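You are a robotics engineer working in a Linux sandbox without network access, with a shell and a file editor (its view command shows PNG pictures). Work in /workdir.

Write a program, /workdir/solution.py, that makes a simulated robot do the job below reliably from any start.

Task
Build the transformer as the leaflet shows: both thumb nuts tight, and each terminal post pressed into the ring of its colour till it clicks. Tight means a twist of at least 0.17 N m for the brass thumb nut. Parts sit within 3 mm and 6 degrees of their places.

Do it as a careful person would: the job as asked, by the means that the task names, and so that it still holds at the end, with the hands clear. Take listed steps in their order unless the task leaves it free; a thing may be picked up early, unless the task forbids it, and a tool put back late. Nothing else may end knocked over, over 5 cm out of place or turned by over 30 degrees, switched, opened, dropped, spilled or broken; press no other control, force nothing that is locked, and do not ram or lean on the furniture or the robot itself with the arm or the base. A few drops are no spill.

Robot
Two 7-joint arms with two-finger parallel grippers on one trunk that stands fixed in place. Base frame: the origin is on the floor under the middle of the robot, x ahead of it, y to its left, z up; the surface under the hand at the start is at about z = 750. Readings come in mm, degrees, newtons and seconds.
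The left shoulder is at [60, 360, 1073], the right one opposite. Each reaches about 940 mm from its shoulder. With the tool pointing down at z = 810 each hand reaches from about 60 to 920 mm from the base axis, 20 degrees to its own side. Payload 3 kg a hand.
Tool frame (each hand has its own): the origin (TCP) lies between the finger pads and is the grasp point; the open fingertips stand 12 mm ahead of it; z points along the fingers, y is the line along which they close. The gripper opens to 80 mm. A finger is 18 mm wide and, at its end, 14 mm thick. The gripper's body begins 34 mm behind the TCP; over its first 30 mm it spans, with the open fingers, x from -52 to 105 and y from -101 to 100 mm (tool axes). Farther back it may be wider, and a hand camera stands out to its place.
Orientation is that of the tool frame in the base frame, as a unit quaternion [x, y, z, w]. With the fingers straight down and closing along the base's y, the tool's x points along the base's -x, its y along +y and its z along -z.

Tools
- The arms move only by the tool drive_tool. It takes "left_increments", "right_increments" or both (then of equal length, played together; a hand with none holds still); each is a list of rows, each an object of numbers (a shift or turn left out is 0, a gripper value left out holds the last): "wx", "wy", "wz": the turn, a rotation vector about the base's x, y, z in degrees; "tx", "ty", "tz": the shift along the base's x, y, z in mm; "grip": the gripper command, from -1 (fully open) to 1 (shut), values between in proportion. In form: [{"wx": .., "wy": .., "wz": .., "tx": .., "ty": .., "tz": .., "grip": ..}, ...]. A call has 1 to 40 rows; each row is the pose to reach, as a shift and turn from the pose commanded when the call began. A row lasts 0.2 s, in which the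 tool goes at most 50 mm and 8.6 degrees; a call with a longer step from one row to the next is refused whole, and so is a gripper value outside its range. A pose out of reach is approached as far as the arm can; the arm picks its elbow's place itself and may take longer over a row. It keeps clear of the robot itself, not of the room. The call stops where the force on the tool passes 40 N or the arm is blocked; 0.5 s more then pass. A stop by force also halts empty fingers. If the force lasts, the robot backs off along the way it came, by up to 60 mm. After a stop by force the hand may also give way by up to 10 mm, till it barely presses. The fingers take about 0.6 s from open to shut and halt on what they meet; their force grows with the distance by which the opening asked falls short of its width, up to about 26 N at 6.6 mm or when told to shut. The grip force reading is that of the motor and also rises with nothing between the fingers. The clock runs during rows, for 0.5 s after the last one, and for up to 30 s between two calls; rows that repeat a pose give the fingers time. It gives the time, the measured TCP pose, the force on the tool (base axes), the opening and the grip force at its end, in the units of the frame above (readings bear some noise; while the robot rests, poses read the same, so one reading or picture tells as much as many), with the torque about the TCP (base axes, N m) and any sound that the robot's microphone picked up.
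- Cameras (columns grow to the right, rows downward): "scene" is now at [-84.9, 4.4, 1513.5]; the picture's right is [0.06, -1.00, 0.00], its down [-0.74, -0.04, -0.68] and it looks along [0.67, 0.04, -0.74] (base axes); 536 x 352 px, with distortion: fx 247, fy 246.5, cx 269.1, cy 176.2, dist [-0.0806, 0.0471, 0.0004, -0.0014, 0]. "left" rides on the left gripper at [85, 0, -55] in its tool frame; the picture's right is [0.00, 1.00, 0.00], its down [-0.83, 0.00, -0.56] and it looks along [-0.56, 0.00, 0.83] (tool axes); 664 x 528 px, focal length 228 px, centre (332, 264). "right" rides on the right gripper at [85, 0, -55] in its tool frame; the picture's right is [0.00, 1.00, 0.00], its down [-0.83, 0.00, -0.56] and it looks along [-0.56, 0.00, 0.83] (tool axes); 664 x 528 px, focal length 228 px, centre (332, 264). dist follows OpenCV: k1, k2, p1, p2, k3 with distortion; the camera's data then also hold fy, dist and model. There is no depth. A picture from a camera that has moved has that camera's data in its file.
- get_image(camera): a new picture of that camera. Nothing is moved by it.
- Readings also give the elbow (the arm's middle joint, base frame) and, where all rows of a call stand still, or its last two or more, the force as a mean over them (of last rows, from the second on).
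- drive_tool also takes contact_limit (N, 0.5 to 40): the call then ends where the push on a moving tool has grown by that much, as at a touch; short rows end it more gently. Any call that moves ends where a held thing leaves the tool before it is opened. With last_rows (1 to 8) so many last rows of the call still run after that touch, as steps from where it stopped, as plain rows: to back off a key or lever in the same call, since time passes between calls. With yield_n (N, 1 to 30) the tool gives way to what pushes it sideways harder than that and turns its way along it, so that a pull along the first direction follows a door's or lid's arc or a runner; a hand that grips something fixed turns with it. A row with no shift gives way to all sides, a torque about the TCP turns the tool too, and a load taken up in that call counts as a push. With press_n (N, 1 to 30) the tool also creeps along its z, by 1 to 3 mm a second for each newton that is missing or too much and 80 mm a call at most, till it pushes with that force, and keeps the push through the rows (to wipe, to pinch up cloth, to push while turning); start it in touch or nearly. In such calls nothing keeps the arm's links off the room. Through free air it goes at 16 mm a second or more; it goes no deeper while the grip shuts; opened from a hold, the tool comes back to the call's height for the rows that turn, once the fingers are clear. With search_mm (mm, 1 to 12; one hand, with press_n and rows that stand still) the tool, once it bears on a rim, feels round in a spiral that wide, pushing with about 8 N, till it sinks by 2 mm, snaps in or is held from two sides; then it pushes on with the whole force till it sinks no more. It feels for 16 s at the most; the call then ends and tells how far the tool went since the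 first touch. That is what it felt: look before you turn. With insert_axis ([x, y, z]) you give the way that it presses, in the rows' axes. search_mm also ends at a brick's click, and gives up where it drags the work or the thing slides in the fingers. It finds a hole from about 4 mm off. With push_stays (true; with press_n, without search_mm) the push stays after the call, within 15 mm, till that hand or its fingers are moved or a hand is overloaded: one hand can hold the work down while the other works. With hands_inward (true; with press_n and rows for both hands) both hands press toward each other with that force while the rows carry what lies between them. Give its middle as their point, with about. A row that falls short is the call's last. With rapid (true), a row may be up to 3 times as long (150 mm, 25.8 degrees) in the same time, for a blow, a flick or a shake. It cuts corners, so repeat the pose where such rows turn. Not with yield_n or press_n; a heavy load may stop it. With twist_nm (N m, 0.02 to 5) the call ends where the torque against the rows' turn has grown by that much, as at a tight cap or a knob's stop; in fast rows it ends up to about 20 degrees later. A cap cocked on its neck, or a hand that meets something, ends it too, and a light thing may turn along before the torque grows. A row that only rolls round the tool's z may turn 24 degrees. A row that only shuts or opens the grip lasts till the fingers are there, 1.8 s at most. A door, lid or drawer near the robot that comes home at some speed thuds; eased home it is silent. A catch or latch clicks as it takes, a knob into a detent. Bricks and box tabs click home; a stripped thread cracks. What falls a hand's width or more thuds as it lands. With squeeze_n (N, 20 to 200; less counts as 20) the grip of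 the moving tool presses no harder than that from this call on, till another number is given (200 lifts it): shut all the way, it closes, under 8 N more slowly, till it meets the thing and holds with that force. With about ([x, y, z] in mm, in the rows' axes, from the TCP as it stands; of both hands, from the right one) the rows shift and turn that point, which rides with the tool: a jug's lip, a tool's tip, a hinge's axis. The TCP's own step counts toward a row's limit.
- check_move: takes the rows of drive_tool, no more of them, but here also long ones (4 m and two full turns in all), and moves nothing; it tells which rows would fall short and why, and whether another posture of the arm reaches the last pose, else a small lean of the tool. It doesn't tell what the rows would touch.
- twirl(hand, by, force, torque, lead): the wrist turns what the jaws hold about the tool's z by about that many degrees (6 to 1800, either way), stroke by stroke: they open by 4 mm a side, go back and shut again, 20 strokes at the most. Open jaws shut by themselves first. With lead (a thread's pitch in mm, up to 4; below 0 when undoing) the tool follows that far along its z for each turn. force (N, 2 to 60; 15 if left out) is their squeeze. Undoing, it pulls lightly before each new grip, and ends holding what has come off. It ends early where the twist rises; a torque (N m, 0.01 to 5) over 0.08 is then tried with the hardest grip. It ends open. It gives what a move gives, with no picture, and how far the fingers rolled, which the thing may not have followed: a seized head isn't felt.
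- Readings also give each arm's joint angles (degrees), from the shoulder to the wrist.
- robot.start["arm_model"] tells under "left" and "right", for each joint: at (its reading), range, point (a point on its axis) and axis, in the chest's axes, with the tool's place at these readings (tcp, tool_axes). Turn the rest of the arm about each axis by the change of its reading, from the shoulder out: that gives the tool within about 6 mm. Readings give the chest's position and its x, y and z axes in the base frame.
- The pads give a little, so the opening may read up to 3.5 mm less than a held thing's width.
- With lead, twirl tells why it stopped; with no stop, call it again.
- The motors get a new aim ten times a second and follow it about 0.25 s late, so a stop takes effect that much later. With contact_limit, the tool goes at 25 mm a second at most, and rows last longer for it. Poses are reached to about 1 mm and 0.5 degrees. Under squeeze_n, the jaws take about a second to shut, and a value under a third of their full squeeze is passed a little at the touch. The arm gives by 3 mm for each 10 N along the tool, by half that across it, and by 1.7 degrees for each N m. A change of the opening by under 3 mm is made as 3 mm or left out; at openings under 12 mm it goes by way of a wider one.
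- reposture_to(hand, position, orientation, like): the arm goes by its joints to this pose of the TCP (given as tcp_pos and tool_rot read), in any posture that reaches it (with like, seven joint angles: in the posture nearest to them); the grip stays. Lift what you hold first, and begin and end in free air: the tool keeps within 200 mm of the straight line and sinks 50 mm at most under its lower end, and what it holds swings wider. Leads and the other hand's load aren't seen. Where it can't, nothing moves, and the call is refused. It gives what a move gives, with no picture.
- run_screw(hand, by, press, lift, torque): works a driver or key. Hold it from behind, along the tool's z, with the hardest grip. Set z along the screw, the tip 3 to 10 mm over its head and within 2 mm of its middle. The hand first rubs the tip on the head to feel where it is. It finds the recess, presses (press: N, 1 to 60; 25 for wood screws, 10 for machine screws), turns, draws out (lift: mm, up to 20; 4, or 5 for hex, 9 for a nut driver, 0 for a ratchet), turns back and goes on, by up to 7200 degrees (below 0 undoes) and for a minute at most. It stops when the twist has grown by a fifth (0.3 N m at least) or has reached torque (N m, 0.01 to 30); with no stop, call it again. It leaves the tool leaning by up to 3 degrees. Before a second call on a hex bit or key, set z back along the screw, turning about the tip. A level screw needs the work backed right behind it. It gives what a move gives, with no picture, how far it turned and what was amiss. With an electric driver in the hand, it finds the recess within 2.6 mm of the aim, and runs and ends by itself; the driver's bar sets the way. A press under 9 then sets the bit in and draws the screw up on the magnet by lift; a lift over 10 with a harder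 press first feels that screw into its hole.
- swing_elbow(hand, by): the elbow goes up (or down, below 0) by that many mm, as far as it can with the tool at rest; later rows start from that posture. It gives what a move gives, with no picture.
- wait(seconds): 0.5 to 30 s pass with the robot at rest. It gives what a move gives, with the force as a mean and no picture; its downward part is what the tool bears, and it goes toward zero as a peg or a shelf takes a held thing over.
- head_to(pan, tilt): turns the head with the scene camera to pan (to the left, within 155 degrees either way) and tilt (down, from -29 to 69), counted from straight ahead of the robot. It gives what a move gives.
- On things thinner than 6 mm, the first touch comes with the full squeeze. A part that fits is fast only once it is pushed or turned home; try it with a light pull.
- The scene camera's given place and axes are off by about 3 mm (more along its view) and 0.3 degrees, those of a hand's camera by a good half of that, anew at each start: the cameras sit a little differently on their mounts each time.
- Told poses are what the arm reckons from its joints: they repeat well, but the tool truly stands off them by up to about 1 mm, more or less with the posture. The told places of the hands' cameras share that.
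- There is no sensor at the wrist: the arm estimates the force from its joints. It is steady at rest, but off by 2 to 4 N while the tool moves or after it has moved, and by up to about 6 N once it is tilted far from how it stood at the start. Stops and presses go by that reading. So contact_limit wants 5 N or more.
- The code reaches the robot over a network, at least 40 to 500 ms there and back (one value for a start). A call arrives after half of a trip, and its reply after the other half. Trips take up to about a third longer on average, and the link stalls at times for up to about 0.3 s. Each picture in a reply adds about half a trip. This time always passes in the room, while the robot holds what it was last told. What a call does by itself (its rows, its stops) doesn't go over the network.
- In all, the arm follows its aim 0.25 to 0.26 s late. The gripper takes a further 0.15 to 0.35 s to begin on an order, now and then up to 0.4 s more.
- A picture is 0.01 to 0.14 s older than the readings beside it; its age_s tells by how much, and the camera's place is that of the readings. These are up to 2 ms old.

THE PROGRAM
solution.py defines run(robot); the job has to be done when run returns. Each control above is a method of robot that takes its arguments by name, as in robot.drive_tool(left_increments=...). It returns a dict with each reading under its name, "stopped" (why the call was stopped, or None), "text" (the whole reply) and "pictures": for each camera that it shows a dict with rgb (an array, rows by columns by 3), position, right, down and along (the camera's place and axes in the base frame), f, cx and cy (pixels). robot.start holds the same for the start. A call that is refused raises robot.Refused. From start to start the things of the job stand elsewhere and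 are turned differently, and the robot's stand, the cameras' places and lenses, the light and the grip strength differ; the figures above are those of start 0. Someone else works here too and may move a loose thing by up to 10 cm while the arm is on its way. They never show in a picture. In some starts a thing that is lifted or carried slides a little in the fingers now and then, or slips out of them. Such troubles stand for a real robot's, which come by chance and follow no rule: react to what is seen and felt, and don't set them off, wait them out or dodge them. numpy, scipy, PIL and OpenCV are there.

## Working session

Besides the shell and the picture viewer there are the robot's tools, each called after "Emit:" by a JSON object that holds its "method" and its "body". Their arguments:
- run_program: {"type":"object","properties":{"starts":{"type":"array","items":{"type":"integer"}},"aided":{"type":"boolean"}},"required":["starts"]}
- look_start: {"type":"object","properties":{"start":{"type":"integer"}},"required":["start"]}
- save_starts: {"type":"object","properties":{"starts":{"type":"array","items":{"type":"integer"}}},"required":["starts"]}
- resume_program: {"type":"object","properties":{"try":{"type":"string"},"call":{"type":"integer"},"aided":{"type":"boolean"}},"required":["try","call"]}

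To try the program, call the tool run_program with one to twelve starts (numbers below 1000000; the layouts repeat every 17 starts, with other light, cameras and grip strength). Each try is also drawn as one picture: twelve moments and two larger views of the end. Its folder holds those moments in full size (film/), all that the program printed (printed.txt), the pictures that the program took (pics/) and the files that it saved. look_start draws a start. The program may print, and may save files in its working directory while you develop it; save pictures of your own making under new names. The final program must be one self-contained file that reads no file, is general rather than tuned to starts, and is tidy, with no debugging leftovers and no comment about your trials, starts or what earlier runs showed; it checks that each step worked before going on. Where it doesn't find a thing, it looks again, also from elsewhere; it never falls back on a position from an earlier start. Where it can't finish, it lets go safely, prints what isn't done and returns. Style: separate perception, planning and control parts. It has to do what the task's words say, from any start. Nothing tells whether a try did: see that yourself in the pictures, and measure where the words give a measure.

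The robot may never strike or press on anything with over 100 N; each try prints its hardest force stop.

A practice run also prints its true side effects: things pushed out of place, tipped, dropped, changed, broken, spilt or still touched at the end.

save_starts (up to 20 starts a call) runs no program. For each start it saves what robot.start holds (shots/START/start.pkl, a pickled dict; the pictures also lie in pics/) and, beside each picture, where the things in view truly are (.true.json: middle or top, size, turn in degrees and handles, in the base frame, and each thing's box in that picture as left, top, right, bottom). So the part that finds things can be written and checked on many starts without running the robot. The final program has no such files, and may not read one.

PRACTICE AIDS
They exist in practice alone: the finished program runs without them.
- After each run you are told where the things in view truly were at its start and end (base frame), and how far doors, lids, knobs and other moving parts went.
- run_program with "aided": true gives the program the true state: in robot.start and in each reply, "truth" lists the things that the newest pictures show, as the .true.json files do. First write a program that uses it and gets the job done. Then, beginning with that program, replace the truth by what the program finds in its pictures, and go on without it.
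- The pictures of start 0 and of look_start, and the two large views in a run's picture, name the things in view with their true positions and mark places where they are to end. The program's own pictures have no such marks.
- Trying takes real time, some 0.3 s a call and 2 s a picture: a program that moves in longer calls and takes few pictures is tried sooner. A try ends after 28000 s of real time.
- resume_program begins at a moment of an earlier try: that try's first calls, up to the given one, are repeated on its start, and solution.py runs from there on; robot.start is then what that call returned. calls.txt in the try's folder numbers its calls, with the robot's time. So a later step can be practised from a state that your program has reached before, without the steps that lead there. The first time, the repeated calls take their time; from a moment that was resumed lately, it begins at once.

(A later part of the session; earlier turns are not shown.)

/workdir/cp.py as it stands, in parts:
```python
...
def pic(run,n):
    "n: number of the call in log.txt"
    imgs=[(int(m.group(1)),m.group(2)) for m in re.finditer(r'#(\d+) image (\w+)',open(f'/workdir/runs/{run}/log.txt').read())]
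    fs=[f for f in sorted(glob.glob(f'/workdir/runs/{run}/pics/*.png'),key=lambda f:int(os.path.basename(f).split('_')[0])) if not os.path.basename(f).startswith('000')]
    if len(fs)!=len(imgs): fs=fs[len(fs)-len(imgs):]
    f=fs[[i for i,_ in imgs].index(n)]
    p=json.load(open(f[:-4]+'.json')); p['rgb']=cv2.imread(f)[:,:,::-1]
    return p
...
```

Emit:
{"method": "run_program", "body": {"starts": [1861,1862,1863,1864,1866,1867,1868,1869,1870,1871,1872,1875]}}

```text
start 1861: the program ran to its end; ended at 1575 s after 589 calls; force stops 0; side effects: none; picture: runs/062_start1861/film.png
truly, at the start (base frame, mm): transformer core middle [648.0, 47.0, 820.0], turned -91.0 degrees; green spacer middle [645.0, 278.0, 755.0], turned -121.0 degrees; green spacer middle [464.0, 350.0, 755.0], turned 102.0 degrees; bare copper coil middle [768.0, 264.0, 762.0], turned 138.0 degrees; bare copper coil middle [679.0, 402.0, 762.0], turned 127.0 degrees; green spacer middle [532.0, 177.0, 755.0], turned -109.0 degrees; green spacer middle [522.0, 13.0, 755.0], turned 95.0 degrees; taped coil middle [587.0, 436.0, 760.0], turned 98.0 degrees; taped coil middle [406.0, 188.0, 760.0], turned -6.0 degrees; core yoke middle [741.0, 110.0, 758.0], turned -89.0 degrees; porcelain sleeve middle [604.0, -119.0, 757.0], turned -172.0 degrees; porcelain sleeve middle [590.0, -206.0, 757.0], turned -5.0 degrees; terminal board middle [712.0, -235.0, 766.0], turned -88.0 degrees; brass thumb nut middle [709.0, -100.0, 757.0], turned 159.0 degrees; brass thumb nut middle [604.0, -375.0, 757.0], turned -92.0 degrees; green terminal post middle [451.0, 17.0, 757.0], turned 36.0 degrees
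truly, at the end (base frame, mm): transformer core middle [647.0, 47.0, 820.0], turned -91.0 degrees; green spacer middle [648.0, 82.0, 783.0], turned 88.0 degrees; green spacer middle [647.0, 12.0, 817.0], turned 179.0 degrees; bare copper coil middle [649.0, 82.0, 800.0], turned 89.0 degrees; bare copper coil middle [647.0, 12.0, 800.0], turned 179.0 degrees; green spacer middle [647.0, 13.0, 783.0], turned -1.0 degrees; green spacer middle [649.0, 82.0, 817.0], turned -1.0 degrees; taped coil middle [649.0, 82.0, 832.0], turned 89.0 degrees; taped coil middle [647.0, 12.0, 832.0], turned -91.0 degrees; core yoke middle [648.0, 48.0, 853.0], turned 89.0 degrees; porcelain sleeve middle [647.0, -29.0, 868.0], turned 69.0 degrees; terminal board middle [648.0, 47.0, 879.0], turned -90.0 degrees; brass thumb nut middle [649.0, 123.0, 890.0], turned 78.0 degrees; brass thumb nut middle [646.0, -29.0, 890.0], turned -142.0 degrees; green terminal post middle [647.0, 25.0, 888.0], turned -77.0 degrees; black terminal post middle [648.0, 91.0, 888.0], turned 65.0 degrees
The transformer is built: both nuts are tight and all five posts have clicked home.

start 1862: the program ran to its end; ended at 1540 s after 588 calls; force stops 0; side effects: none; picture: runs/062_start1862/film.png
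truly, at the start (base frame, mm): transformer core middle [646.0, -30.0, 820.0], turned -89.0 degrees; green spacer middle [451.0, -42.0, 755.0], turned 37.0 degrees; green spacer middle [460.0, 145.0, 755.0], turned 104.0 degrees; bare copper coil middle [645.0, 176.0, 762.0], turned 80.0 degrees; bare copper coil middle [626.0, 319.0, 762.0], turned 63.0 degrees; green spacer middle [548.0, -25.0, 755.0], turned 179.0 degrees; green spacer middle [710.0, 276.0, 755.0], turned -1.0 degrees; taped coil middle [793.0, 279.0, 760.0], turned -179.0 degrees; taped coil middle [745.0, 114.0, 760.0], turned 169.0 degrees; core yoke middle [784.0, -29.0, 758.0], turned -89.0 degrees; porcelain sleeve middle [575.0, -185.0, 757.0], turned 59.0 degrees; porcelain sleeve middle [459.0, -304.0, 757.0], turned 174.0 degrees; terminal board middle [721.0, -286.0, 766.0], turned -90.0 degrees; brass thumb nut middle [845.0, -279.0, 757.0], turned -19.0 degrees; brass thumb nut middle [797.0, -205.0, 757.0], turned 44.0 degrees; green terminal post middle [550.0, -299.0, 757.0], turned 142.0 degrees
truly, at the end (base frame, mm): transformer core middle [647.0, -30.0, 820.0], turned -89.0 degrees; green spacer middle [648.0, -64.0, 817.0], turned -179.0 degrees; green spacer middle [648.0, -64.0, 783.0], turned -179.0 degrees; bare copper coil middle [646.0, 6.0, 800.0], turned 1.0 degrees; bare copper coil middle [648.0, -64.0, 800.0], turned -89.0 degrees; green spacer middle [647.0, 5.0, 817.0], turned 91.0 degrees; green spacer middle [646.0, 5.0, 783.0], turned -89.0 degrees; taped coil middle [648.0, -65.0, 832.0], turned -89.0 degrees; taped coil middle [647.0, 5.0, 832.0], turned 91.0 degrees; core yoke middle [647.0, -29.0, 853.0], turned -89.0 degrees; porcelain sleeve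 middle [648.0, -105.0, 868.0], turned -111.0 degrees; terminal board middle [648.0, -29.0, 879.0], turned -89.0 degrees; brass thumb nut middle [648.0, -106.0, 890.0], turned 23.0 degrees; brass thumb nut middle [646.0, 46.0, 890.0], turned 68.0 degrees; green terminal post middle [648.0, -51.0, 888.0], turned -59.0 degrees; blue terminal post middle [648.0, -73.0, 888.0], turned -65.0 degrees
The transformer is built: both nuts are tight and all five posts have clicked home.

start 1863: the program ran to its end; ended at 1551 s after 650 calls; force stops 0; side effects: none; picture: runs/062_start1863/film.png
truly, at the start (base frame, mm): transformer core middle [703.0, 7.0, 820.0], turned -86.0 degrees; green spacer middle [503.0, 73.0, 755.0], turned 56.0 degrees; green spacer middle [559.0, 191.0, 755.0], turned 107.0 degrees; bare copper coil middle [684.0, 360.0, 762.0], turned -129.0 degrees; bare copper coil middle [893.0, 278.0, 762.0], turned 27.0 degrees; green spacer middle [665.0, 147.0, 755.0], turned -180.0 degrees; green spacer middle [436.0, 198.0, 755.0], turned 155.0 degrees; taped coil middle [647.0, 238.0, 760.0], turned -141.0 degrees; taped coil middle [786.0, 183.0, 760.0], turned -144.0 degrees; core yoke middle [828.0, 4.0, 758.0], turned -99.0 degrees; porcelain sleeve middle [586.0, 5.0, 757.0], turned -91.0 degrees; porcelain sleeve middle [571.0, -132.0, 757.0], turned 62.0 degrees; terminal board middle [806.0, -280.0, 766.0], turned -98.0 degrees; brass thumb nut middle [549.0, -54.0, 757.0], turned -168.0 degrees; brass thumb nut middle [777.0, -451.0, 757.0], turned 28.0 degrees; green terminal post middle [502.0, -11.0, 757.0], turned -19.0 degrees
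truly, at the end (base frame, mm): transformer core middle [703.0, 7.0, 820.0], turned -87.0 degrees; green spacer middle [700.0, 41.0, 783.0], turned 94.0 degrees; green spacer middle [705.0, -28.0, 783.0], turned -176.0 degrees; bare copper coil middle [700.0, 41.0, 800.0], turned -87.0 degrees; bare copper coil middle [704.0, -28.0, 800.0], turned -176.0 degrees; green spacer middle [700.0, 41.0, 817.0], turned -177.0 degrees; green spacer middle [705.0, -28.0, 817.0], turned 93.0 degrees; taped coil middle [705.0, -28.0, 832.0], turned -87.0 degrees; taped coil middle [701.0, 41.0, 832.0], turned 93.0 degrees; core yoke middle [702.0, 6.0, 853.0], turned -87.0 degrees; porcelain sleeve middle [708.0, -69.0, 868.0], turned -21.0 degrees; terminal board middle [703.0, 7.0, 879.0], turned -87.0 degrees; brass thumb nut middle [698.0, 82.0, 890.0], turned 13.0 degrees; brass thumb nut middle [707.0, -69.0, 890.0], turned -179.0 degrees; green terminal post middle [705.0, -15.0, 888.0], turned -101.0 degrees; blue terminal post middle [706.0, -37.0, 888.0], turned -101.0 degrees
The transformer is built: both nuts are tight and all five posts have clicked home.

start 1864: the program ran to its end; ended at 1256 s after 503 calls; force stops 0; side effects: none; picture: runs/062_start1864/film.png
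truly, at the start (base frame, mm): transformer core middle [704.0, -123.0, 820.0], turned -102.0 degrees; green spacer middle [653.0, 287.0, 755.0], turned -136.0 degrees; green spacer middle [533.0, 179.0, 755.0], turned 54.0 degrees; bare copper coil middle [568.0, -167.0, 762.0], turned -177.0 degrees; bare copper coil middle [524.0, 58.0, 762.0], turned 27.0 degrees; green spacer middle [634.0, 105.0, 755.0], turned -140.0 degrees; green spacer middle [615.0, 199.0, 755.0], turned 102.0 degrees; taped coil middle [752.0, 191.0, 760.0], turned -170.0 degrees; taped coil middle [770.0, 62.0, 760.0], turned 133.0 degrees; core yoke middle [494.0, -38.0, 758.0], turned 15.0 degrees; porcelain sleeve middle [588.0, -347.0, 757.0], turned -31.0 degrees; porcelain sleeve middle [759.0, -570.0, 757.0], turned 173.0 degrees; terminal board middle [728.0, -380.0, 766.0], turned -90.0 degrees; brass thumb nut middle [797.0, -289.0, 757.0], turned 27.0 degrees; brass thumb nut middle [559.0, -498.0, 757.0], turned -67.0 degrees; green terminal post middle [680.0, -365.0, 757.0], turned 85.0 degrees
truly, at the end (base frame, mm): transformer core middle [703.0, -123.0, 820.0], turned -102.0 degrees; green spacer middle [712.0, -88.0, 817.0], turned -103.0 degrees; green spacer middle [697.0, -157.0, 783.0], turned 167.0 degrees; bare copper coil middle [712.0, -88.0, 800.0], turned 77.0 degrees; bare copper coil middle [696.0, -157.0, 800.0], turned 78.0 degrees; green spacer middle [712.0, -89.0, 783.0], turned 77.0 degrees; green spacer middle [697.0, -157.0, 817.0], turned 168.0 degrees; taped coil middle [711.0, -88.0, 832.0], turned 77.0 degrees; taped coil middle [697.0, -157.0, 832.0], turned 78.0 degrees; core yoke middle [703.0, -123.0, 853.0], turned 78.0 degrees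; porcelain sleeve middle [687.0, -197.0, 868.0], turned 31.0 degrees; terminal board middle [704.0, -123.0, 879.0], turned -103.0 degrees; brass thumb nut middle [720.0, -49.0, 890.0], turned -1.0 degrees; brass thumb nut middle [687.0, -197.0, 890.0], turned -64.0 degrees; green terminal post middle [699.0, -144.0, 888.0], turned -57.0 degrees; black terminal post middle [713.0, -80.0, 888.0], turned -60.0 degrees
The transformer is built: both nuts are tight and all five posts have clicked home.

start 1866: the program ran to its end; ended at 1479 s after 592 calls; force stops 0; side effects: none; picture: runs/062_start1866/film.png
truly, at the start (base frame, mm): transformer core middle [689.0, 19.0, 820.0], turned -93.0 degrees; green spacer middle [534.0, 13.0, 755.0], turned -176.0 degrees; green spacer middle [812.0, 287.0, 755.0], turned -111.0 degrees; bare copper coil middle [626.0, 222.0, 762.0], turned -97.0 degrees; bare copper coil middle [811.0, 425.0, 762.0], turned 164.0 degrees; green spacer middle [590.0, 109.0, 755.0], turned -14.0 degrees; green spacer middle [793.0, 189.0, 755.0], turned 90.0 degrees; taped coil middle [660.0, 394.0, 760.0], turned 85.0 degrees; taped coil middle [510.0, 188.0, 760.0], turned 84.0 degrees; core yoke middle [789.0, 9.0, 758.0], turned -87.0 degrees; porcelain sleeve middle [606.0, -18.0, 757.0], turned -177.0 degrees; porcelain sleeve middle [837.0, -194.0, 757.0], turned -72.0 degrees; terminal board middle [760.0, -207.0, 766.0], turned -89.0 degrees; brass thumb nut middle [548.0, -128.0, 757.0], turned 165.0 degrees; brass thumb nut middle [482.0, -82.0, 757.0], turned 92.0 degrees; green terminal post middle [647.0, 154.0, 757.0], turned 169.0 degrees
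truly, at the end (base frame, mm): transformer core middle [688.0, 18.0, 820.0], turned -94.0 degrees; green spacer middle [685.0, -16.0, 817.0], turned -94.0 degrees; green spacer middle [691.0, 53.0, 783.0], turned 176.0 degrees; bare copper coil middle [686.0, -17.0, 800.0], turned -4.0 degrees; bare copper coil middle [691.0, 53.0, 800.0], turned 176.0 degrees; green spacer middle [686.0, -17.0, 783.0], turned 85.0 degrees; green spacer middle [691.0, 53.0, 817.0], turned -4.0 degrees; taped coil middle [690.0, 53.0, 832.0], turned -4.0 degrees; taped coil middle [686.0, -17.0, 832.0], turned 176.0 degrees; core yoke middle [688.0, 18.0, 853.0], turned 86.0 degrees; porcelain sleeve middle [683.0, -58.0, 868.0], turned -169.0 degrees; terminal board middle [688.0, 18.0, 879.0], turned -94.0 degrees; brass thumb nut middle [694.0, 94.0, 890.0], turned -165.0 degrees; brass thumb nut middle [683.0, -57.0, 890.0], turned -152.0 degrees; green terminal post middle [687.0, -4.0, 888.0], turned -63.0 degrees; black terminal post middle [692.0, 62.0, 888.0], turned 41.0 degrees
The transformer is built: both nuts are tight and all five posts have clicked home.

start 1867: the program ran to its end; ended at 1452 s after 585 calls; force stops 0; side effects: none; picture: runs/062_start1867/film.png
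truly, at the start (base frame, mm): transformer core middle [533.0, 55.0, 820.0], turned -138.0 degrees; green spacer middle [727.0, -27.0, 755.0], turned 136.0 degrees; green spacer middle [716.0, 175.0, 755.0], turned 84.0 degrees; bare copper coil middle [688.0, 96.0, 762.0], turned 46.0 degrees; bare copper coil middle [460.0, 274.0, 762.0], turned 33.0 degrees; green spacer middle [569.0, 423.0, 755.0], turned 39.0 degrees; green spacer middle [826.0, 216.0, 755.0], turned 25.0 degrees; taped coil middle [618.0, 253.0, 760.0], turned 70.0 degrees; taped coil middle [783.0, 315.0, 760.0], turned -99.0 degrees; core yoke middle [809.0, 41.0, 758.0], turned -94.0 degrees; porcelain sleeve middle [687.0, -95.0, 757.0], turned 72.0 degrees; porcelain sleeve middle [606.0, -358.0, 757.0], turned 110.0 degrees; terminal board middle [814.0, -245.0, 766.0], turned -89.0 degrees; brass thumb nut middle [746.0, -382.0, 757.0], turned 10.0 degrees; brass thumb nut middle [419.0, -315.0, 757.0], turned 57.0 degrees; green terminal post middle [560.0, -147.0, 757.0], turned 3.0 degrees
truly, at the end (base frame, mm): transformer core middle [533.0, 55.0, 820.0], turned -138.0 degrees; green spacer middle [508.0, 31.0, 783.0], turned 132.0 degrees; green spacer middle [559.0, 77.0, 783.0], turned 42.0 degrees; bare copper coil middle [560.0, 78.0, 800.0], turned 42.0 degrees; bare copper coil middle [508.0, 31.0, 800.0], turned 42.0 degrees; green spacer middle [560.0, 77.0, 817.0], turned -138.0 degrees; green spacer middle [507.0, 31.0, 817.0], turned 131.0 degrees; taped coil middle [560.0, 77.0, 832.0], turned -138.0 degrees; taped coil middle [507.0, 31.0, 832.0], turned 132.0 degrees; core yoke middle [534.0, 54.0, 853.0], turned -138.0 degrees; terminal board middle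 [533.0, 55.0, 879.0], turned -138.0 degrees; brass thumb nut middle [590.0, 105.0, 890.0], turned 103.0 degrees; brass thumb nut middle [476.0, 4.0, 890.0], turned -66.0 degrees; green terminal post middle [517.0, 40.0, 888.0], turned -95.0 degrees; black terminal post middle [566.0, 84.0, 888.0], turned -2.0 degrees; blue terminal post middle [501.0, 25.0, 888.0], turned -137.0 degrees
The transformer is built: both nuts are tight and all five posts have clicked home.

start 1868: the program ran to its end; ended at 1264 s after 517 calls; force stops 0; side effects: none; picture: runs/062_start1868/film.png
truly, at the start (base frame, mm): transformer core middle [648.0, -130.0, 820.0], turned -90.0 degrees; green spacer middle [483.0, -268.0, 755.0], turned 73.0 degrees; green spacer middle [786.0, 140.0, 755.0], turned 153.0 degrees; bare copper coil middle [561.0, 20.0, 762.0], turned -104.0 degrees; bare copper coil middle [680.0, 260.0, 762.0], turned 60.0 degrees; green spacer middle [479.0, 95.0, 755.0], turned 39.0 degrees; green spacer middle [767.0, 55.0, 755.0], turned 81.0 degrees; taped coil middle [694.0, 25.0, 760.0], turned -1.0 degrees; taped coil middle [686.0, 109.0, 760.0], turned 176.0 degrees; core yoke middle [763.0, -122.0, 758.0], turned -93.0 degrees; porcelain sleeve middle [519.0, -355.0, 757.0], turned -140.0 degrees; porcelain sleeve middle [586.0, -535.0, 757.0], turned 74.0 degrees; terminal board middle [734.0, -380.0, 766.0], turned -101.0 degrees; brass thumb nut middle [543.0, -550.0, 757.0], turned 102.0 degrees; brass thumb nut middle [771.0, -252.0, 757.0], turned 81.0 degrees; green terminal post middle [530.0, -114.0, 757.0], turned -159.0 degrees
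truly, at the end (base frame, mm): transformer core middle [649.0, -130.0, 820.0], turned -90.0 degrees; green spacer middle [649.0, -165.0, 817.0], turned 180.0 degrees; green spacer middle [650.0, -95.0, 783.0], turned 1.0 degrees; bare copper coil middle [650.0, -165.0, 800.0], turned 0.0 degrees; bare copper coil middle [650.0, -96.0, 800.0], turned -90.0 degrees; green spacer middle [649.0, -165.0, 783.0], turned 90.0 degrees; green spacer middle [650.0, -95.0, 817.0], turned -1.0 degrees; taped coil middle [649.0, -165.0, 832.0], turned 0.0 degrees; taped coil middle [650.0, -95.0, 832.0], turned 179.0 degrees; core yoke middle [650.0, -130.0, 853.0], turned -91.0 degrees; porcelain sleeve middle [649.0, -206.0, 868.0], turned -82.0 degrees; terminal board middle [650.0, -130.0, 879.0], turned -91.0 degrees; brass thumb nut middle [649.0, -206.0, 890.0], turned -135.0 degrees; brass thumb nut middle [650.0, -54.0, 890.0], turned 31.0 degrees; green terminal post middle [649.0, -152.0, 888.0], turned -134.0 degrees; black terminal post middle [650.0, -86.0, 888.0], turned -44.0 degrees
The transformer is built: both nuts are tight and all five posts have clicked home.

start 1869: the program ran to its end; ended at 1374 s after 616 calls; force stops 0; side effects: none; picture: runs/062_start1869/film.png
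truly, at the start (base frame, mm): transformer core middle [698.0, -30.0, 820.0], turned -90.0 degrees; green spacer middle [546.0, -155.0, 755.0], turned 61.0 degrees; green spacer middle [744.0, 232.0, 755.0], turned -39.0 degrees; bare copper coil middle [650.0, 377.0, 762.0], turned 67.0 degrees; bare copper coil middle [811.0, 313.0, 762.0], turned 106.0 degrees; green spacer middle [487.0, 345.0, 755.0], turned -17.0 degrees; green spacer middle [784.0, 115.0, 755.0], turned -36.0 degrees; taped coil middle [505.0, 157.0, 760.0], turned -65.0 degrees; taped coil middle [628.0, 176.0, 760.0], turned 148.0 degrees; core yoke middle [537.0, 16.0, 758.0], turned 153.0 degrees; porcelain sleeve middle [542.0, -446.0, 757.0], turned 2.0 degrees; porcelain sleeve middle [638.0, -320.0, 757.0], turned 78.0 degrees; terminal board middle [768.0, -277.0, 766.0], turned -88.0 degrees; brass thumb nut middle [621.0, -254.0, 757.0], turned 135.0 degrees; brass thumb nut middle [636.0, -188.0, 757.0], turned 155.0 degrees; green terminal post middle [597.0, -73.0, 757.0], turned -102.0 degrees
truly, at the end (base frame, mm): transformer core middle [696.0, 125.0, 820.0], turned -90.0 degrees; green spacer middle [696.0, 90.0, 783.0], turned -1.0 degrees; green spacer middle [696.0, 160.0, 783.0], turned -90.0 degrees; bare copper coil middle [696.0, 90.0, 800.0], turned 89.0 degrees; bare copper coil middle [696.0, 159.0, 800.0], turned 0.0 degrees; green spacer middle [696.0, 90.0, 817.0], turned 90.0 degrees; taped coil middle [696.0, 90.0, 832.0], turned 0.0 degrees; taped coil middle [696.0, 160.0, 832.0], turned 90.0 degrees; core yoke middle [696.0, 125.0, 853.0], turned -90.0 degrees; porcelain sleeve middle [696.0, 49.0, 868.0], turned 70.0 degrees; terminal board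 middle [697.0, 125.0, 879.0], turned -90.0 degrees; brass thumb nut middle [695.0, 49.0, 890.0], turned -106.0 degrees; brass thumb nut middle [696.0, 201.0, 890.0], turned 55.0 degrees; green terminal post middle [696.0, 103.0, 888.0], turned 14.0 degrees; black terminal post middle [697.0, 169.0, 888.0], turned -59.0 degrees; blue terminal post middle [696.0, 81.0, 888.0], turned -82.0 degrees
The transformer is built: both nuts are tight and all five posts have clicked home.

start 1870: the program ran to its end; ended at 1716 s after 636 calls; force stops 0; side effects: none; picture: runs/062_start1870/film.png
truly, at the start (base frame, mm): transformer core middle [648.0, 70.0, 820.0], turned -90.0 degrees; green spacer middle [519.0, 54.0, 755.0], turned 163.0 degrees; green spacer middle [605.0, 450.0, 755.0], turned 80.0 degrees; bare copper coil middle [440.0, 293.0, 762.0], turned -13.0 degrees; bare copper coil middle [561.0, 286.0, 762.0], turned -32.0 degrees; green spacer middle [703.0, 446.0, 755.0], turned 32.0 degrees; green spacer middle [552.0, 155.0, 755.0], turned 72.0 degrees; taped coil middle [469.0, 374.0, 760.0], turned -138.0 degrees; taped coil middle [465.0, 172.0, 760.0], turned -140.0 degrees; core yoke middle [765.0, 194.0, 758.0], turned 93.0 degrees; porcelain sleeve middle [584.0, -148.0, 757.0], turned 4.0 degrees; porcelain sleeve middle [531.0, -223.0, 757.0], turned -112.0 degrees; terminal board middle [708.0, -163.0, 766.0], turned -91.0 degrees; brass thumb nut middle [425.0, -211.0, 757.0], turned -24.0 degrees; brass thumb nut middle [782.0, -71.0, 757.0], turned -67.0 degrees; green terminal post middle [737.0, 36.0, 757.0], turned -92.0 degrees
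truly, at the end (base frame, mm): transformer core middle [648.0, 70.0, 820.0], turned -90.0 degrees; green spacer middle [649.0, 35.0, 817.0], turned -90.0 degrees; bare copper coil middle [649.0, 34.0, 800.0], turned 90.0 degrees; bare copper coil middle [649.0, 104.0, 800.0], turned 0.0 degrees; green spacer middle [648.0, 105.0, 783.0], turned -90.0 degrees; green spacer middle [649.0, 35.0, 783.0], turned -179.0 degrees; taped coil middle [649.0, 35.0, 832.0], turned 90.0 degrees; taped coil middle [649.0, 105.0, 832.0], turned -90.0 degrees; core yoke middle [649.0, 71.0, 853.0], turned 90.0 degrees; porcelain sleeve middle [649.0, -6.0, 868.0], turned 12.0 degrees; terminal board middle [649.0, 69.0, 879.0], turned -90.0 degrees; brass thumb nut middle [648.0, 146.0, 890.0], turned -84.0 degrees; brass thumb nut middle [648.0, -6.0, 890.0], turned -62.0 degrees; green terminal post middle [649.0, 47.0, 888.0], turned -106.0 degrees; black terminal post middle [649.0, 113.0, 888.0], turned 155.0 degrees; blue terminal post middle [649.0, 25.0, 888.0], turned -103.0 degrees
The transformer is built: both nuts are tight and all five posts have clicked home.

start 1871: the program ran to its end; ended at 1599 s after 710 calls; force stops 0; side effects: none; picture: runs/062_start1871/film.png
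truly, at the start (base frame, mm): transformer core middle [748.0, 70.0, 820.0], turned -90.0 degrees; green spacer middle [673.0, 417.0, 755.0], turned -36.0 degrees; green spacer middle [549.0, 48.0, 755.0], turned 120.0 degrees; bare copper coil middle [586.0, 259.0, 762.0], turned -7.0 degrees; bare copper coil middle [818.0, 443.0, 762.0], turned -159.0 degrees; green spacer middle [734.0, 286.0, 755.0], turned -163.0 degrees; green spacer middle [839.0, 304.0, 755.0], turned -150.0 degrees; taped coil middle [625.0, 140.0, 760.0], turned 7.0 degrees; taped coil middle [648.0, 333.0, 760.0], turned 174.0 degrees; core yoke middle [851.0, 122.0, 758.0], turned 107.0 degrees; porcelain sleeve middle [631.0, -143.0, 757.0], turned 164.0 degrees; porcelain sleeve middle [851.0, -38.0, 757.0], turned -67.0 degrees; terminal board middle [814.0, -189.0, 766.0], turned -88.0 degrees; brass thumb nut middle [651.0, -234.0, 757.0], turned -20.0 degrees; brass thumb nut middle [687.0, -94.0, 757.0], turned -38.0 degrees; green terminal post middle [922.0, -173.0, 757.0], turned -91.0 degrees
truly, at the end (base frame, mm): transformer core middle [748.0, 70.0, 820.0], turned -90.0 degrees; green spacer middle [747.0, 105.0, 817.0], turned 0.0 degrees; green spacer middle [748.0, 35.0, 783.0], turned 180.0 degrees; bare copper coil middle [748.0, 35.0, 800.0], turned 90.0 degrees; bare copper coil middle [748.0, 105.0, 800.0], turned 90.0 degrees; green spacer middle [748.0, 106.0, 783.0], turned 90.0 degrees; green spacer middle [747.0, 36.0, 817.0], turned -90.0 degrees; taped coil middle [747.0, 105.0, 832.0], turned -90.0 degrees; taped coil middle [748.0, 36.0, 832.0], turned -90.0 degrees; core yoke middle [748.0, 71.0, 853.0], turned -90.0 degrees; porcelain sleeve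 middle [748.0, -6.0, 868.0], turned 5.0 degrees; terminal board middle [748.0, 70.0, 879.0], turned -90.0 degrees; brass thumb nut middle [748.0, -6.0, 890.0], turned -137.0 degrees; brass thumb nut middle [748.0, 146.0, 890.0], turned -105.0 degrees; green terminal post middle [748.0, 48.0, 888.0], turned -121.0 degrees; blue terminal post middle [748.0, 26.0, 888.0], turned -88.0 degrees
The transformer is built: both nuts are tight and all five posts have clicked home.

start 1872: the program ran to its end; ended at 1312 s after 609 calls; force stops 0; side effects: none; picture: runs/062_start1872/film.png
truly, at the start (base frame, mm): transformer core middle [645.0, 17.0, 820.0], turned -97.0 degrees; green spacer middle [523.0, 65.0, 755.0], turned -45.0 degrees; green spacer middle [464.0, 261.0, 755.0], turned -53.0 degrees; bare copper coil middle [640.0, 342.0, 762.0], turned 124.0 degrees; bare copper coil middle [882.0, 284.0, 762.0], turned 31.0 degrees; green spacer middle [671.0, 426.0, 755.0], turned 68.0 degrees; green spacer middle [704.0, 191.0, 755.0], turned -73.0 degrees; taped coil middle [532.0, 367.0, 760.0], turned 128.0 degrees; taped coil middle [529.0, 161.0, 760.0], turned 56.0 degrees; core yoke middle [752.0, 31.0, 758.0], turned -89.0 degrees; porcelain sleeve middle [604.0, 179.0, 757.0], turned 94.0 degrees; porcelain sleeve middle [465.0, -43.0, 757.0], turned -96.0 degrees; terminal board middle [728.0, -230.0, 766.0], turned -90.0 degrees; brass thumb nut middle [794.0, -350.0, 757.0], turned 99.0 degrees; brass thumb nut middle [484.0, -237.0, 757.0], turned -104.0 degrees; green terminal post middle [743.0, -94.0, 757.0], turned -170.0 degrees
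truly, at the end (base frame, mm): transformer core middle [644.0, 17.0, 820.0], turned -97.0 degrees; green spacer middle [640.0, -17.0, 783.0], turned -7.0 degrees; green spacer middle [640.0, -17.0, 817.0], turned -97.0 degrees; bare copper coil middle [648.0, 52.0, 800.0], turned 173.0 degrees; bare copper coil middle [640.0, -18.0, 800.0], turned 83.0 degrees; green spacer middle [648.0, 51.0, 817.0], turned 83.0 degrees; green spacer middle [649.0, 51.0, 783.0], turned -97.0 degrees; taped coil middle [640.0, -18.0, 832.0], turned -7.0 degrees; taped coil middle [648.0, 51.0, 832.0], turned 83.0 degrees; core yoke middle [644.0, 17.0, 853.0], turned -97.0 degrees; porcelain sleeve middle [635.0, -59.0, 868.0], turned -175.0 degrees; terminal board middle [644.0, 17.0, 879.0], turned -97.0 degrees; brass thumb nut middle [654.0, 93.0, 890.0], turned -163.0 degrees; brass thumb nut middle [634.0, -58.0, 890.0], turned -54.0 degrees; green terminal post middle [641.0, -5.0, 888.0], turned -52.0 degrees; black terminal post middle [649.0, 60.0, 888.0], turned -45.0 degrees
The transformer is built: both nuts are tight and all five posts have clicked home.

start 1875: the program ran to its end; ended at 1622 s after 663 calls; force stops 0; side effects: none; picture: runs/062_start1875/film.png
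truly, at the start (base frame, mm): transformer core middle [693.0, -35.0, 820.0], turned 95.0 degrees; green spacer middle [569.0, 68.0, 755.0], turned 23.0 degrees; green spacer middle [606.0, 299.0, 755.0], turned -148.0 degrees; bare copper coil middle [716.0, 115.0, 762.0], turned -95.0 degrees; bare copper coil middle [684.0, 282.0, 762.0], turned -92.0 degrees; green spacer middle [639.0, 202.0, 755.0], turned 39.0 degrees; green spacer middle [780.0, 250.0, 755.0], turned 50.0 degrees; taped coil middle [800.0, 353.0, 760.0], turned -51.0 degrees; taped coil middle [793.0, -3.0, 760.0], turned 91.0 degrees; core yoke middle [485.0, -16.0, 758.0], turned 90.0 degrees; porcelain sleeve middle [630.0, -271.0, 757.0], turned 133.0 degrees; porcelain sleeve middle [806.0, -137.0, 757.0], turned -60.0 degrees; terminal board middle [789.0, -261.0, 766.0], turned -93.0 degrees; brass thumb nut middle [753.0, -430.0, 757.0], turned -77.0 degrees; brass thumb nut middle [544.0, -295.0, 757.0], turned -115.0 degrees; green terminal post middle [607.0, -359.0, 757.0], turned 82.0 degrees
truly, at the end (base frame, mm): transformer core middle [693.0, -35.0, 820.0], turned 95.0 degrees; green spacer middle [697.0, -70.0, 783.0], turned 95.0 degrees; green spacer middle [697.0, -69.0, 817.0], turned -175.0 degrees; bare copper coil middle [689.0, 1.0, 800.0], turned -84.0 degrees; bare copper coil middle [697.0, -70.0, 800.0], turned 6.0 degrees; green spacer middle [690.0, 0.0, 817.0], turned -85.0 degrees; green spacer middle [689.0, 0.0, 783.0], turned 6.0 degrees; taped coil middle [689.0, 0.0, 832.0], turned 5.0 degrees; taped coil middle [697.0, -70.0, 832.0], turned -175.0 degrees; core yoke middle [693.0, -34.0, 853.0], turned 95.0 degrees; porcelain sleeve middle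 [701.0, -110.0, 868.0], turned 57.0 degrees; terminal board middle [694.0, -35.0, 879.0], turned -85.0 degrees; brass thumb nut middle [686.0, 41.0, 890.0], turned 174.0 degrees; brass thumb nut middle [700.0, -111.0, 890.0], turned -125.0 degrees; green terminal post middle [696.0, -57.0, 888.0], turned -32.0 degrees; black terminal post middle [689.0, 9.0, 888.0], turned 141.0 degrees
The transformer is built: both nuts are tight and all five posts have clicked home.
```

```bash
cd /workdir; ls runs/062_start1861/pics | tail -4; cat $(ls runs/062_start1861/pics/*.json | grep -v true | tail -1) | cut -c1-500; echo; cat > t95.py <<'E'
import glob,json,cv2,numpy as np,re
tiles=[]
for d in sorted(glob.glob('runs/062_start*')):
    last=cv2.imread(sorted(glob.glob(d+'/film/*.png'))[-1])
    ps=sorted(p for p in glob.glob(d+'/pics/*.png') if 'scene' not in p)
    hand=cv2.imread(ps[-1])
    h,w=last.shape[:2]
    a=cv2.resize(last[int(h*.30):int(h*.62),int(w*.33):int(w*.70)],(400,216),interpolation=cv2.INTER_CUBIC)
    b=cv2.resize(hand[170:386,132:532],(400,216))
    t=np.vstack([a,b]); cv2.putText(t,d[-4:],(4,18),0,.6,(0,255,255),2); tiles.append(t)
cv2.imwrite('m062.png',np.vstack([np.hstack(tiles[i:i+4]) for i in (0,4,8)]))
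E
python3 t95.py
```

```text
633_right.json
633_right.png
641_right.json
641_right.png
{"position": [646.0, -82.4, 1014.8], "right": [-0.9999, 0.0128, 0.004], "down": [0.0128, 0.8265, 0.5628], "along": [0.0038, 0.5628, -0.8266], "f": 228.0, "cx": 332.0, "cy": 264.0, "age_s": 0.103}
```

View /workdir/m062.png

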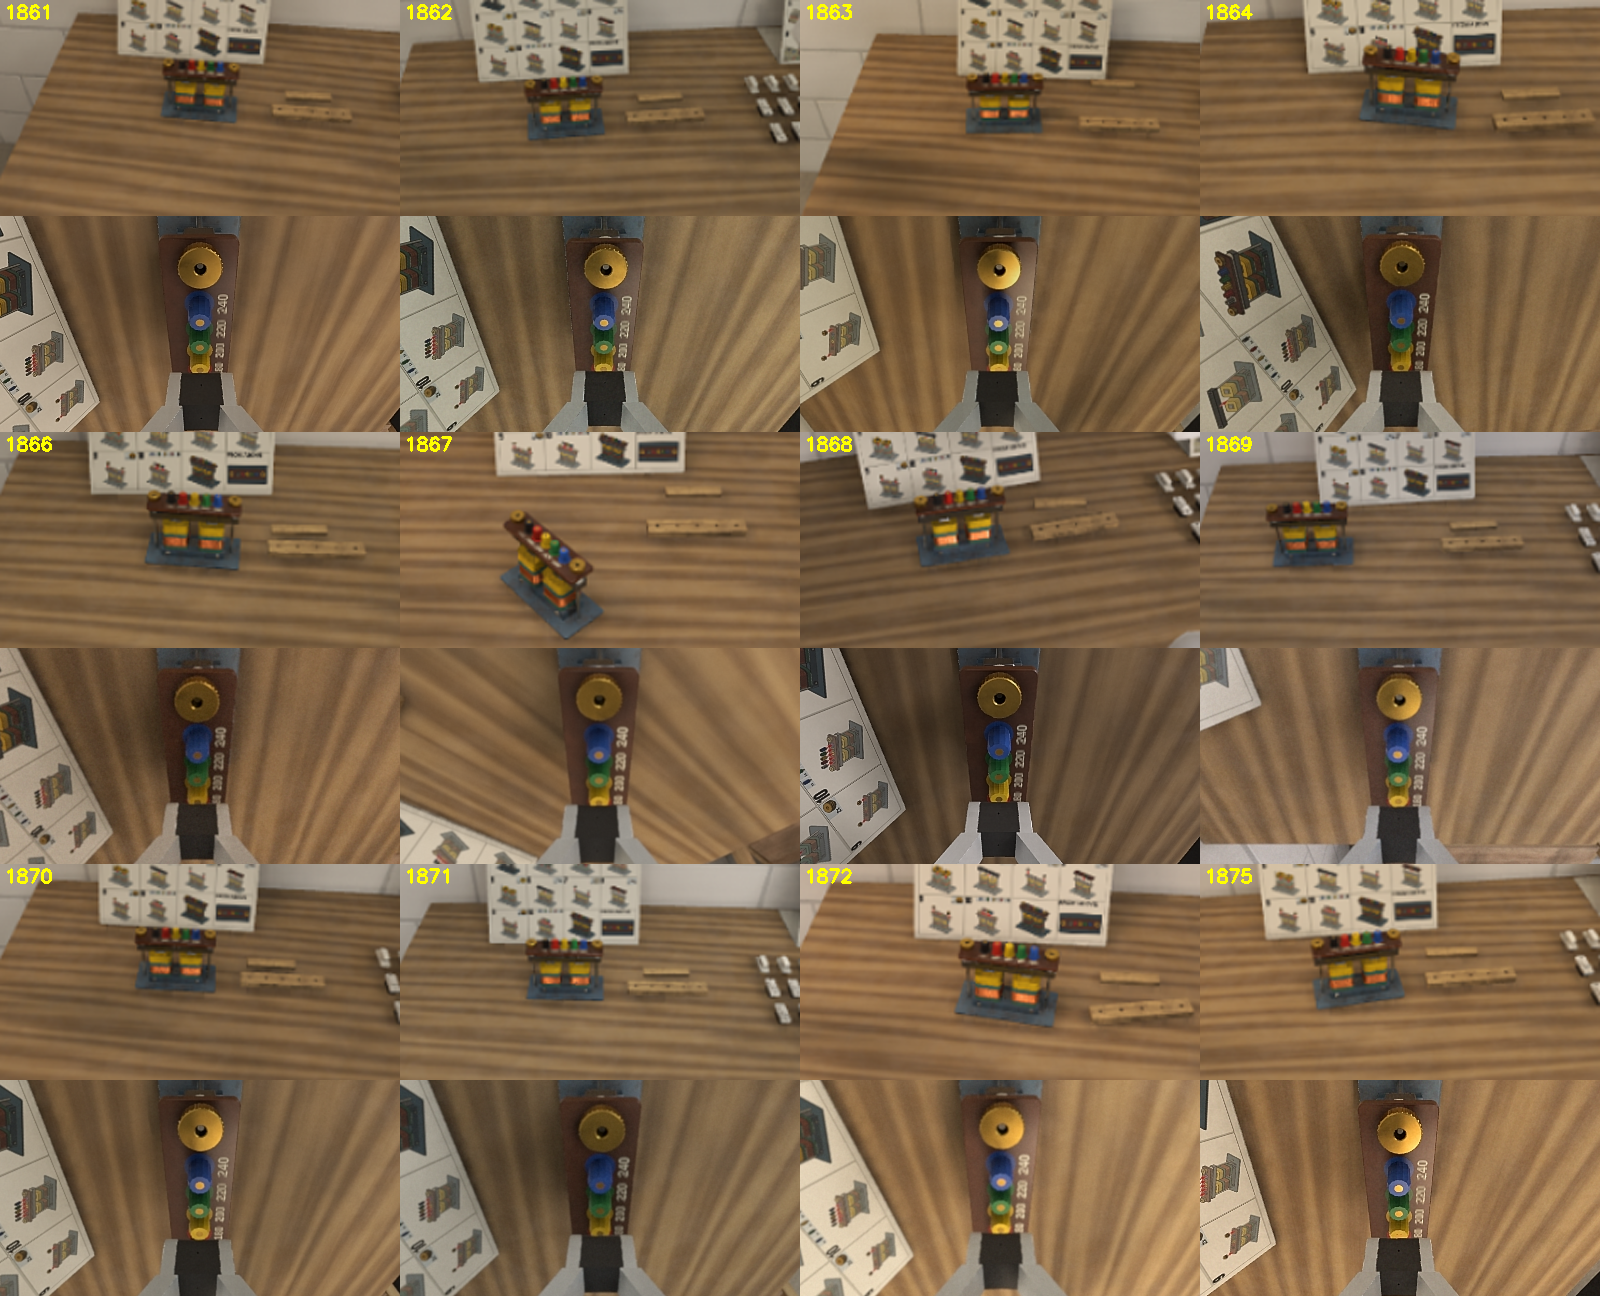

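```bash
cd /workdir; cat > t96.py <<'E'
import glob,json,os,re
for d in sorted(glob.glob('runs/061_start*')+glob.glob('runs/062_start*')):
    ov=[]
    for p in sorted(glob.glob(d+'/pics/*.json')):
        if 'true' in p or 'scene' in p: continue
        j=json.load(open(p))
        if abs(j['position'][2]-1015)<3 and abs(abs(j['right'][1])-1)<3e-4 and j['along'][0]>0.5: ov.append(int(os.path.basename(p).split('_')[0]))
    log=open(d+'/log.txt').read() if os.path.exists(d+'/log.txt') else None
    print(d[5:],len(ov),ov, '' if log is None else f"| troubles {log.count('CLEAR')} slips {len(re.findall('STOP.*held thing left',log))}")
E
python3 t96.py; md5sum solution.py; cmp solution.py runs/062_start1861/solution.py && echo "solution.py == tested file"; python3 lint.py | cut -c1-80
```

```text
061_start1850 2 [55, 458] | troubles 0 slips 0
061_start1851 2 [34, 432] | troubles 0 slips 0
061_start1852 4 [35, 175, 431, 521] | troubles 2 slips 1
061_start1853 2 [33, 470] | troubles 0 slips 0
061_start1854 2 [34, 433] | troubles 0 slips 0
061_start1855 2 [34, 446] | troubles 0 slips 0
061_start1856 3 [34, 246, 541] | troubles 1 slips 0
061_start1857 2 [34, 528] | troubles 0 slips 0
061_start1858 2 [34, 450] | troubles 0 slips 0
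061_start1859 4 [35, 228, 375, 479] | troubles 2 slips 2
061_start1860 2 [34, 440] | troubles 0 slips 0
061_start1865 4 [34, 193, 209, 468] | troubles 2 slips 2
062_start1861 2 [35, 448] 
062_start1862 2 [35, 457] 
062_start1863 4 [35, 339, 363, 500] 
062_start1864 3 [35, 149, 431] 
062_start1866 3 [35, 434, 550] 
062_start1867 3 [35, 198, 457] 
062_start1868 3 [34, 249, 424] 
062_start1869 3 [33, 278, 464] 
062_start1870 4 [35, 454, 536, 577] 
062_start1871 7 [34, 246, 277, 311, 343, 477, 597] 
062_start1872 4 [34, 49, 290, 492] 
062_start1875 6 [35, 53, 117, 190, 419, 525] 
a636ad7e0cada79c4f58aab887196d3e  solution.py
solution.py == tested file
undefined set()
unused names set()
unused attrs set()
foreign attrs ['Refused', 'T', 'accumulate', 'all', 'any', 'append', 'argmax', '
long lines 0 lines 2458
```

```bash
cd /workdir; sed -i "s#glob.glob('runs/061_start\*')+glob.glob('runs/062_start\*')#glob.glob('runs/05[678]_start*')#" t96.py; python3 t96.py | awk '{print $1,$2-2,$(NF-2),$NF}' | tr '\n' ';'; echo; cat > t97.py <<'E'
import glob,os,cv2,numpy as np
ev={1863:[339,363],1864:[149],1866:[434,550],1867:[198],1868:[249],1869:[278],1870:[454,536,577],1871:[246,277,311,343,477],1872:[49,290],1875:[53,117,190,419]}
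tiles=[]
for s,ns in ev.items():
    d=f'runs/062_start{s}'
    ps=sorted((int(os.path.basename(p).split('_')[0]),p) for p in glob.glob(d+'/pics/*.png') if 'scene' not in p)
    calls={int(l.split()[0]):l.split() for l in open(d+'/calls.txt')}
    for n in ns:
        i=[k for k,_ in ps].index(n); prev=ps[i-1]
        print(s,n,'prev pic',prev[0],''.join(calls[k][3][0] for k in range(prev[0]+1,n)))
        a=cv2.resize(cv2.imread(prev[1])[120:480,92:572],(200,150)); b=cv2.resize(cv2.imread(ps[i][1])[60:420,92:572],(200,150))
        t=np.hstack([a,b]); cv2.putText(t,f'{s} #{n}',(4,16),0,.5,(0,255,255),2); tiles.append(t)
while len(tiles)%4: tiles.append(0*tiles[0])
cv2.imwrite('m062b.png',np.vstack([np.hstack(tiles[i:i+4]) for i in range(0,len(tiles),4)]))
E
python3 t97.py
```

```text
056_start1813 0 0 0;056_start1814 2 2 2;056_start1816 3 3 3;056_start1817 2 2 0;056_start1818 0 0 0;056_start1819 0 0 0;056_start1820 1 1 0;056_start1821 1 1 1;056_start1822 1 1 0;056_start1823 2 2 2;056_start1824 0 0 0;056_start1825 2 2 1;057_start1826 0 0 0;057_start1827 3 3 1;057_start1828 3 3 3;057_start1829 3 3 2;057_start1830 0 0 0;057_start1831 5 5 4;057_start1832 4 4 0;057_start1833 0 0 0;057_start1834 1 1 0;057_start1835 2 2 1;057_start1836 7 7 4;057_start1837 1 1 1;058_start1838 0 2 459];058_start1839 1 [34, 524];058_start1840 2 408, 554];058_start1841 0 2 471];058_start1842 2 449, 555];058_start1843 0 2 417];058_start1844 2 466, 647];058_start1845 0 2 431];058_start1846 7 386, 594];058_start1847 1 [34, 437];058_start1848 0 2 438];058_start1849 3 433, 455];
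1863 339 prev pic 327 gdddddddgdd
1863 363 prev pic 354 ddddttdd
1864 149 prev pic 139 cdgdddcdg
1866 434 prev pic 410 dddddddcdgddddcdcdgdddc
1866 550 prev pic 537 gdddcdgddddd
1867 198 prev pic 185 dgdddcdgdddd
1868 249 prev pic 237 gdddddddddd
1869 278 prev pic 275 dd
1870 454 prev pic 428 dddddddddcdgddddcdcdgdddc
1870 536 prev pic 522 dgdddcddddgcd
1870 577 prev pic 565 dddddgcdgdd
1871 246 prev pic 242 ddc
1871 277 prev pic 274 dd
1871 311 prev pic 306 dcdg
1871 343 prev pic 340 cd
1871 477 prev pic 473 dgd
1872 49 prev pic 37 ddgcdgdddcd
1872 290 prev pic 287 dc
1875 53 prev pic 39 dgcdgdddcdgdd
1875 117 prev pic 104 ddddgcdgdddc
1875 190 prev pic 178 dcddddgcdcd
1875 419 prev pic 414 tddc
```

View /workdir/m062b.png

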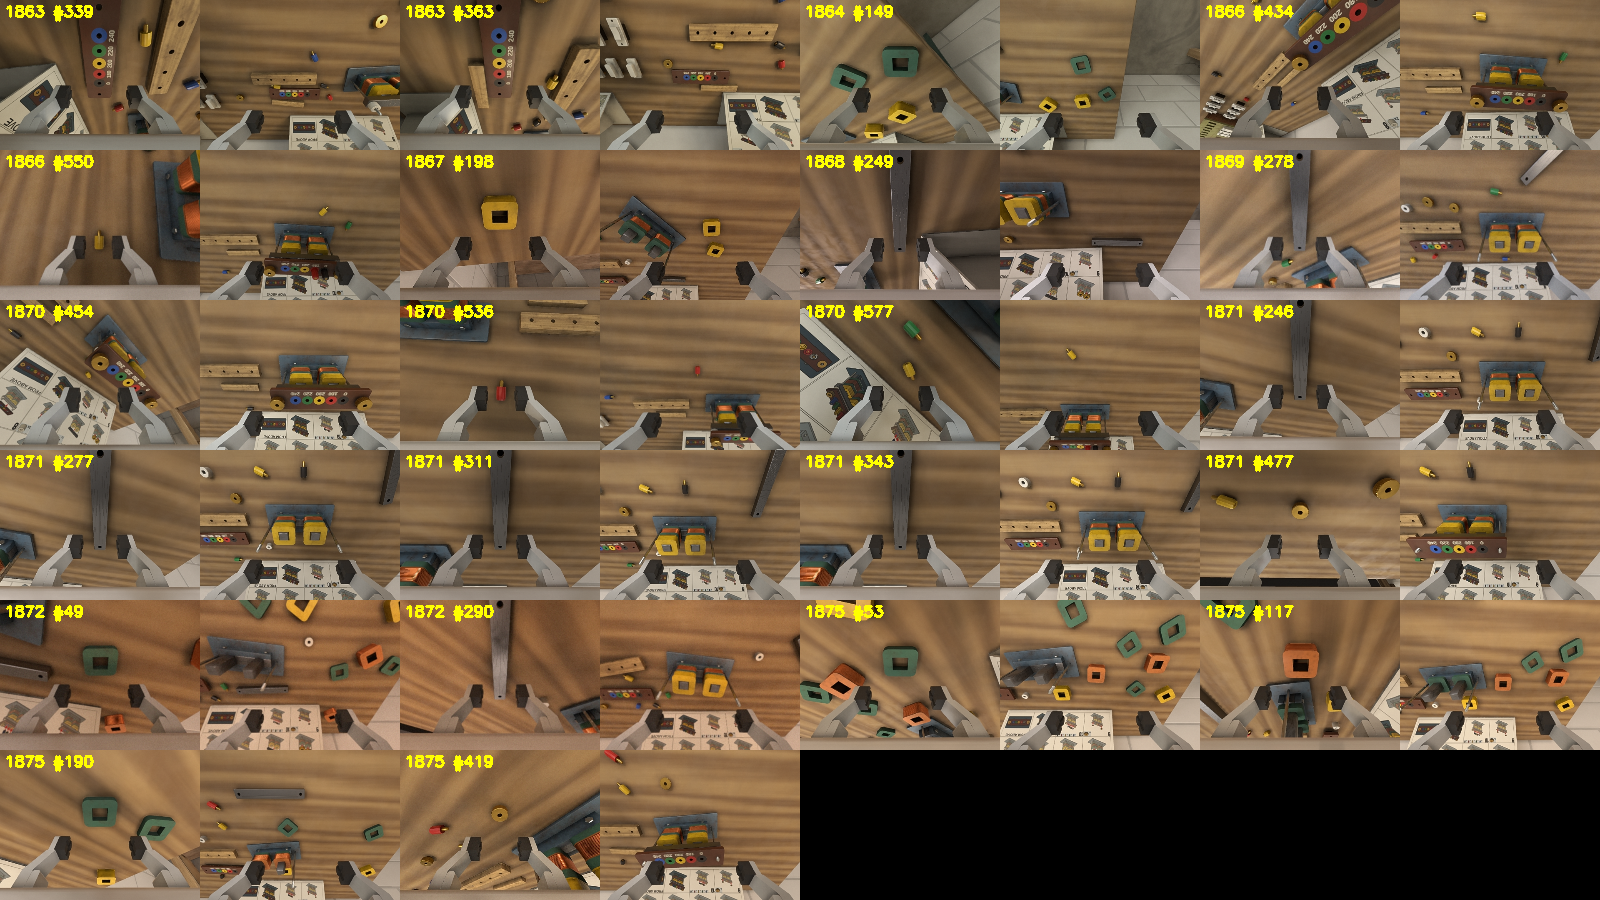

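```bash
cd /workdir; cat > t98.py <<'E'
import glob,os,cv2,numpy as np,json
d='runs/062_start1871'
ps=sorted((int(os.path.basename(p).split('_')[0]),p) for p in glob.glob(d+'/pics/*.png') if 'scene' not in p)
tiles=[]
for n,p in ps:
    if 222<=n<=372:
        j=json.load(open(p[:-3]+'json'))
        a=cv2.resize(cv2.imread(p)[120:528,60:604],(260,195)); cv2.putText(a,f'#{n} {p[-9:-4]} z{j["position"][2]:.0f}',(4,16),0,.5,(0,255,255),2); tiles.append(a)
while len(tiles)%6: tiles.append(0*tiles[0])
cv2.imwrite('m062c.png',np.vstack([np.hstack(tiles[i:i+6]) for i in range(0,len(tiles),6)]))
E
python3 t98.py
```

```text
(no output)
```

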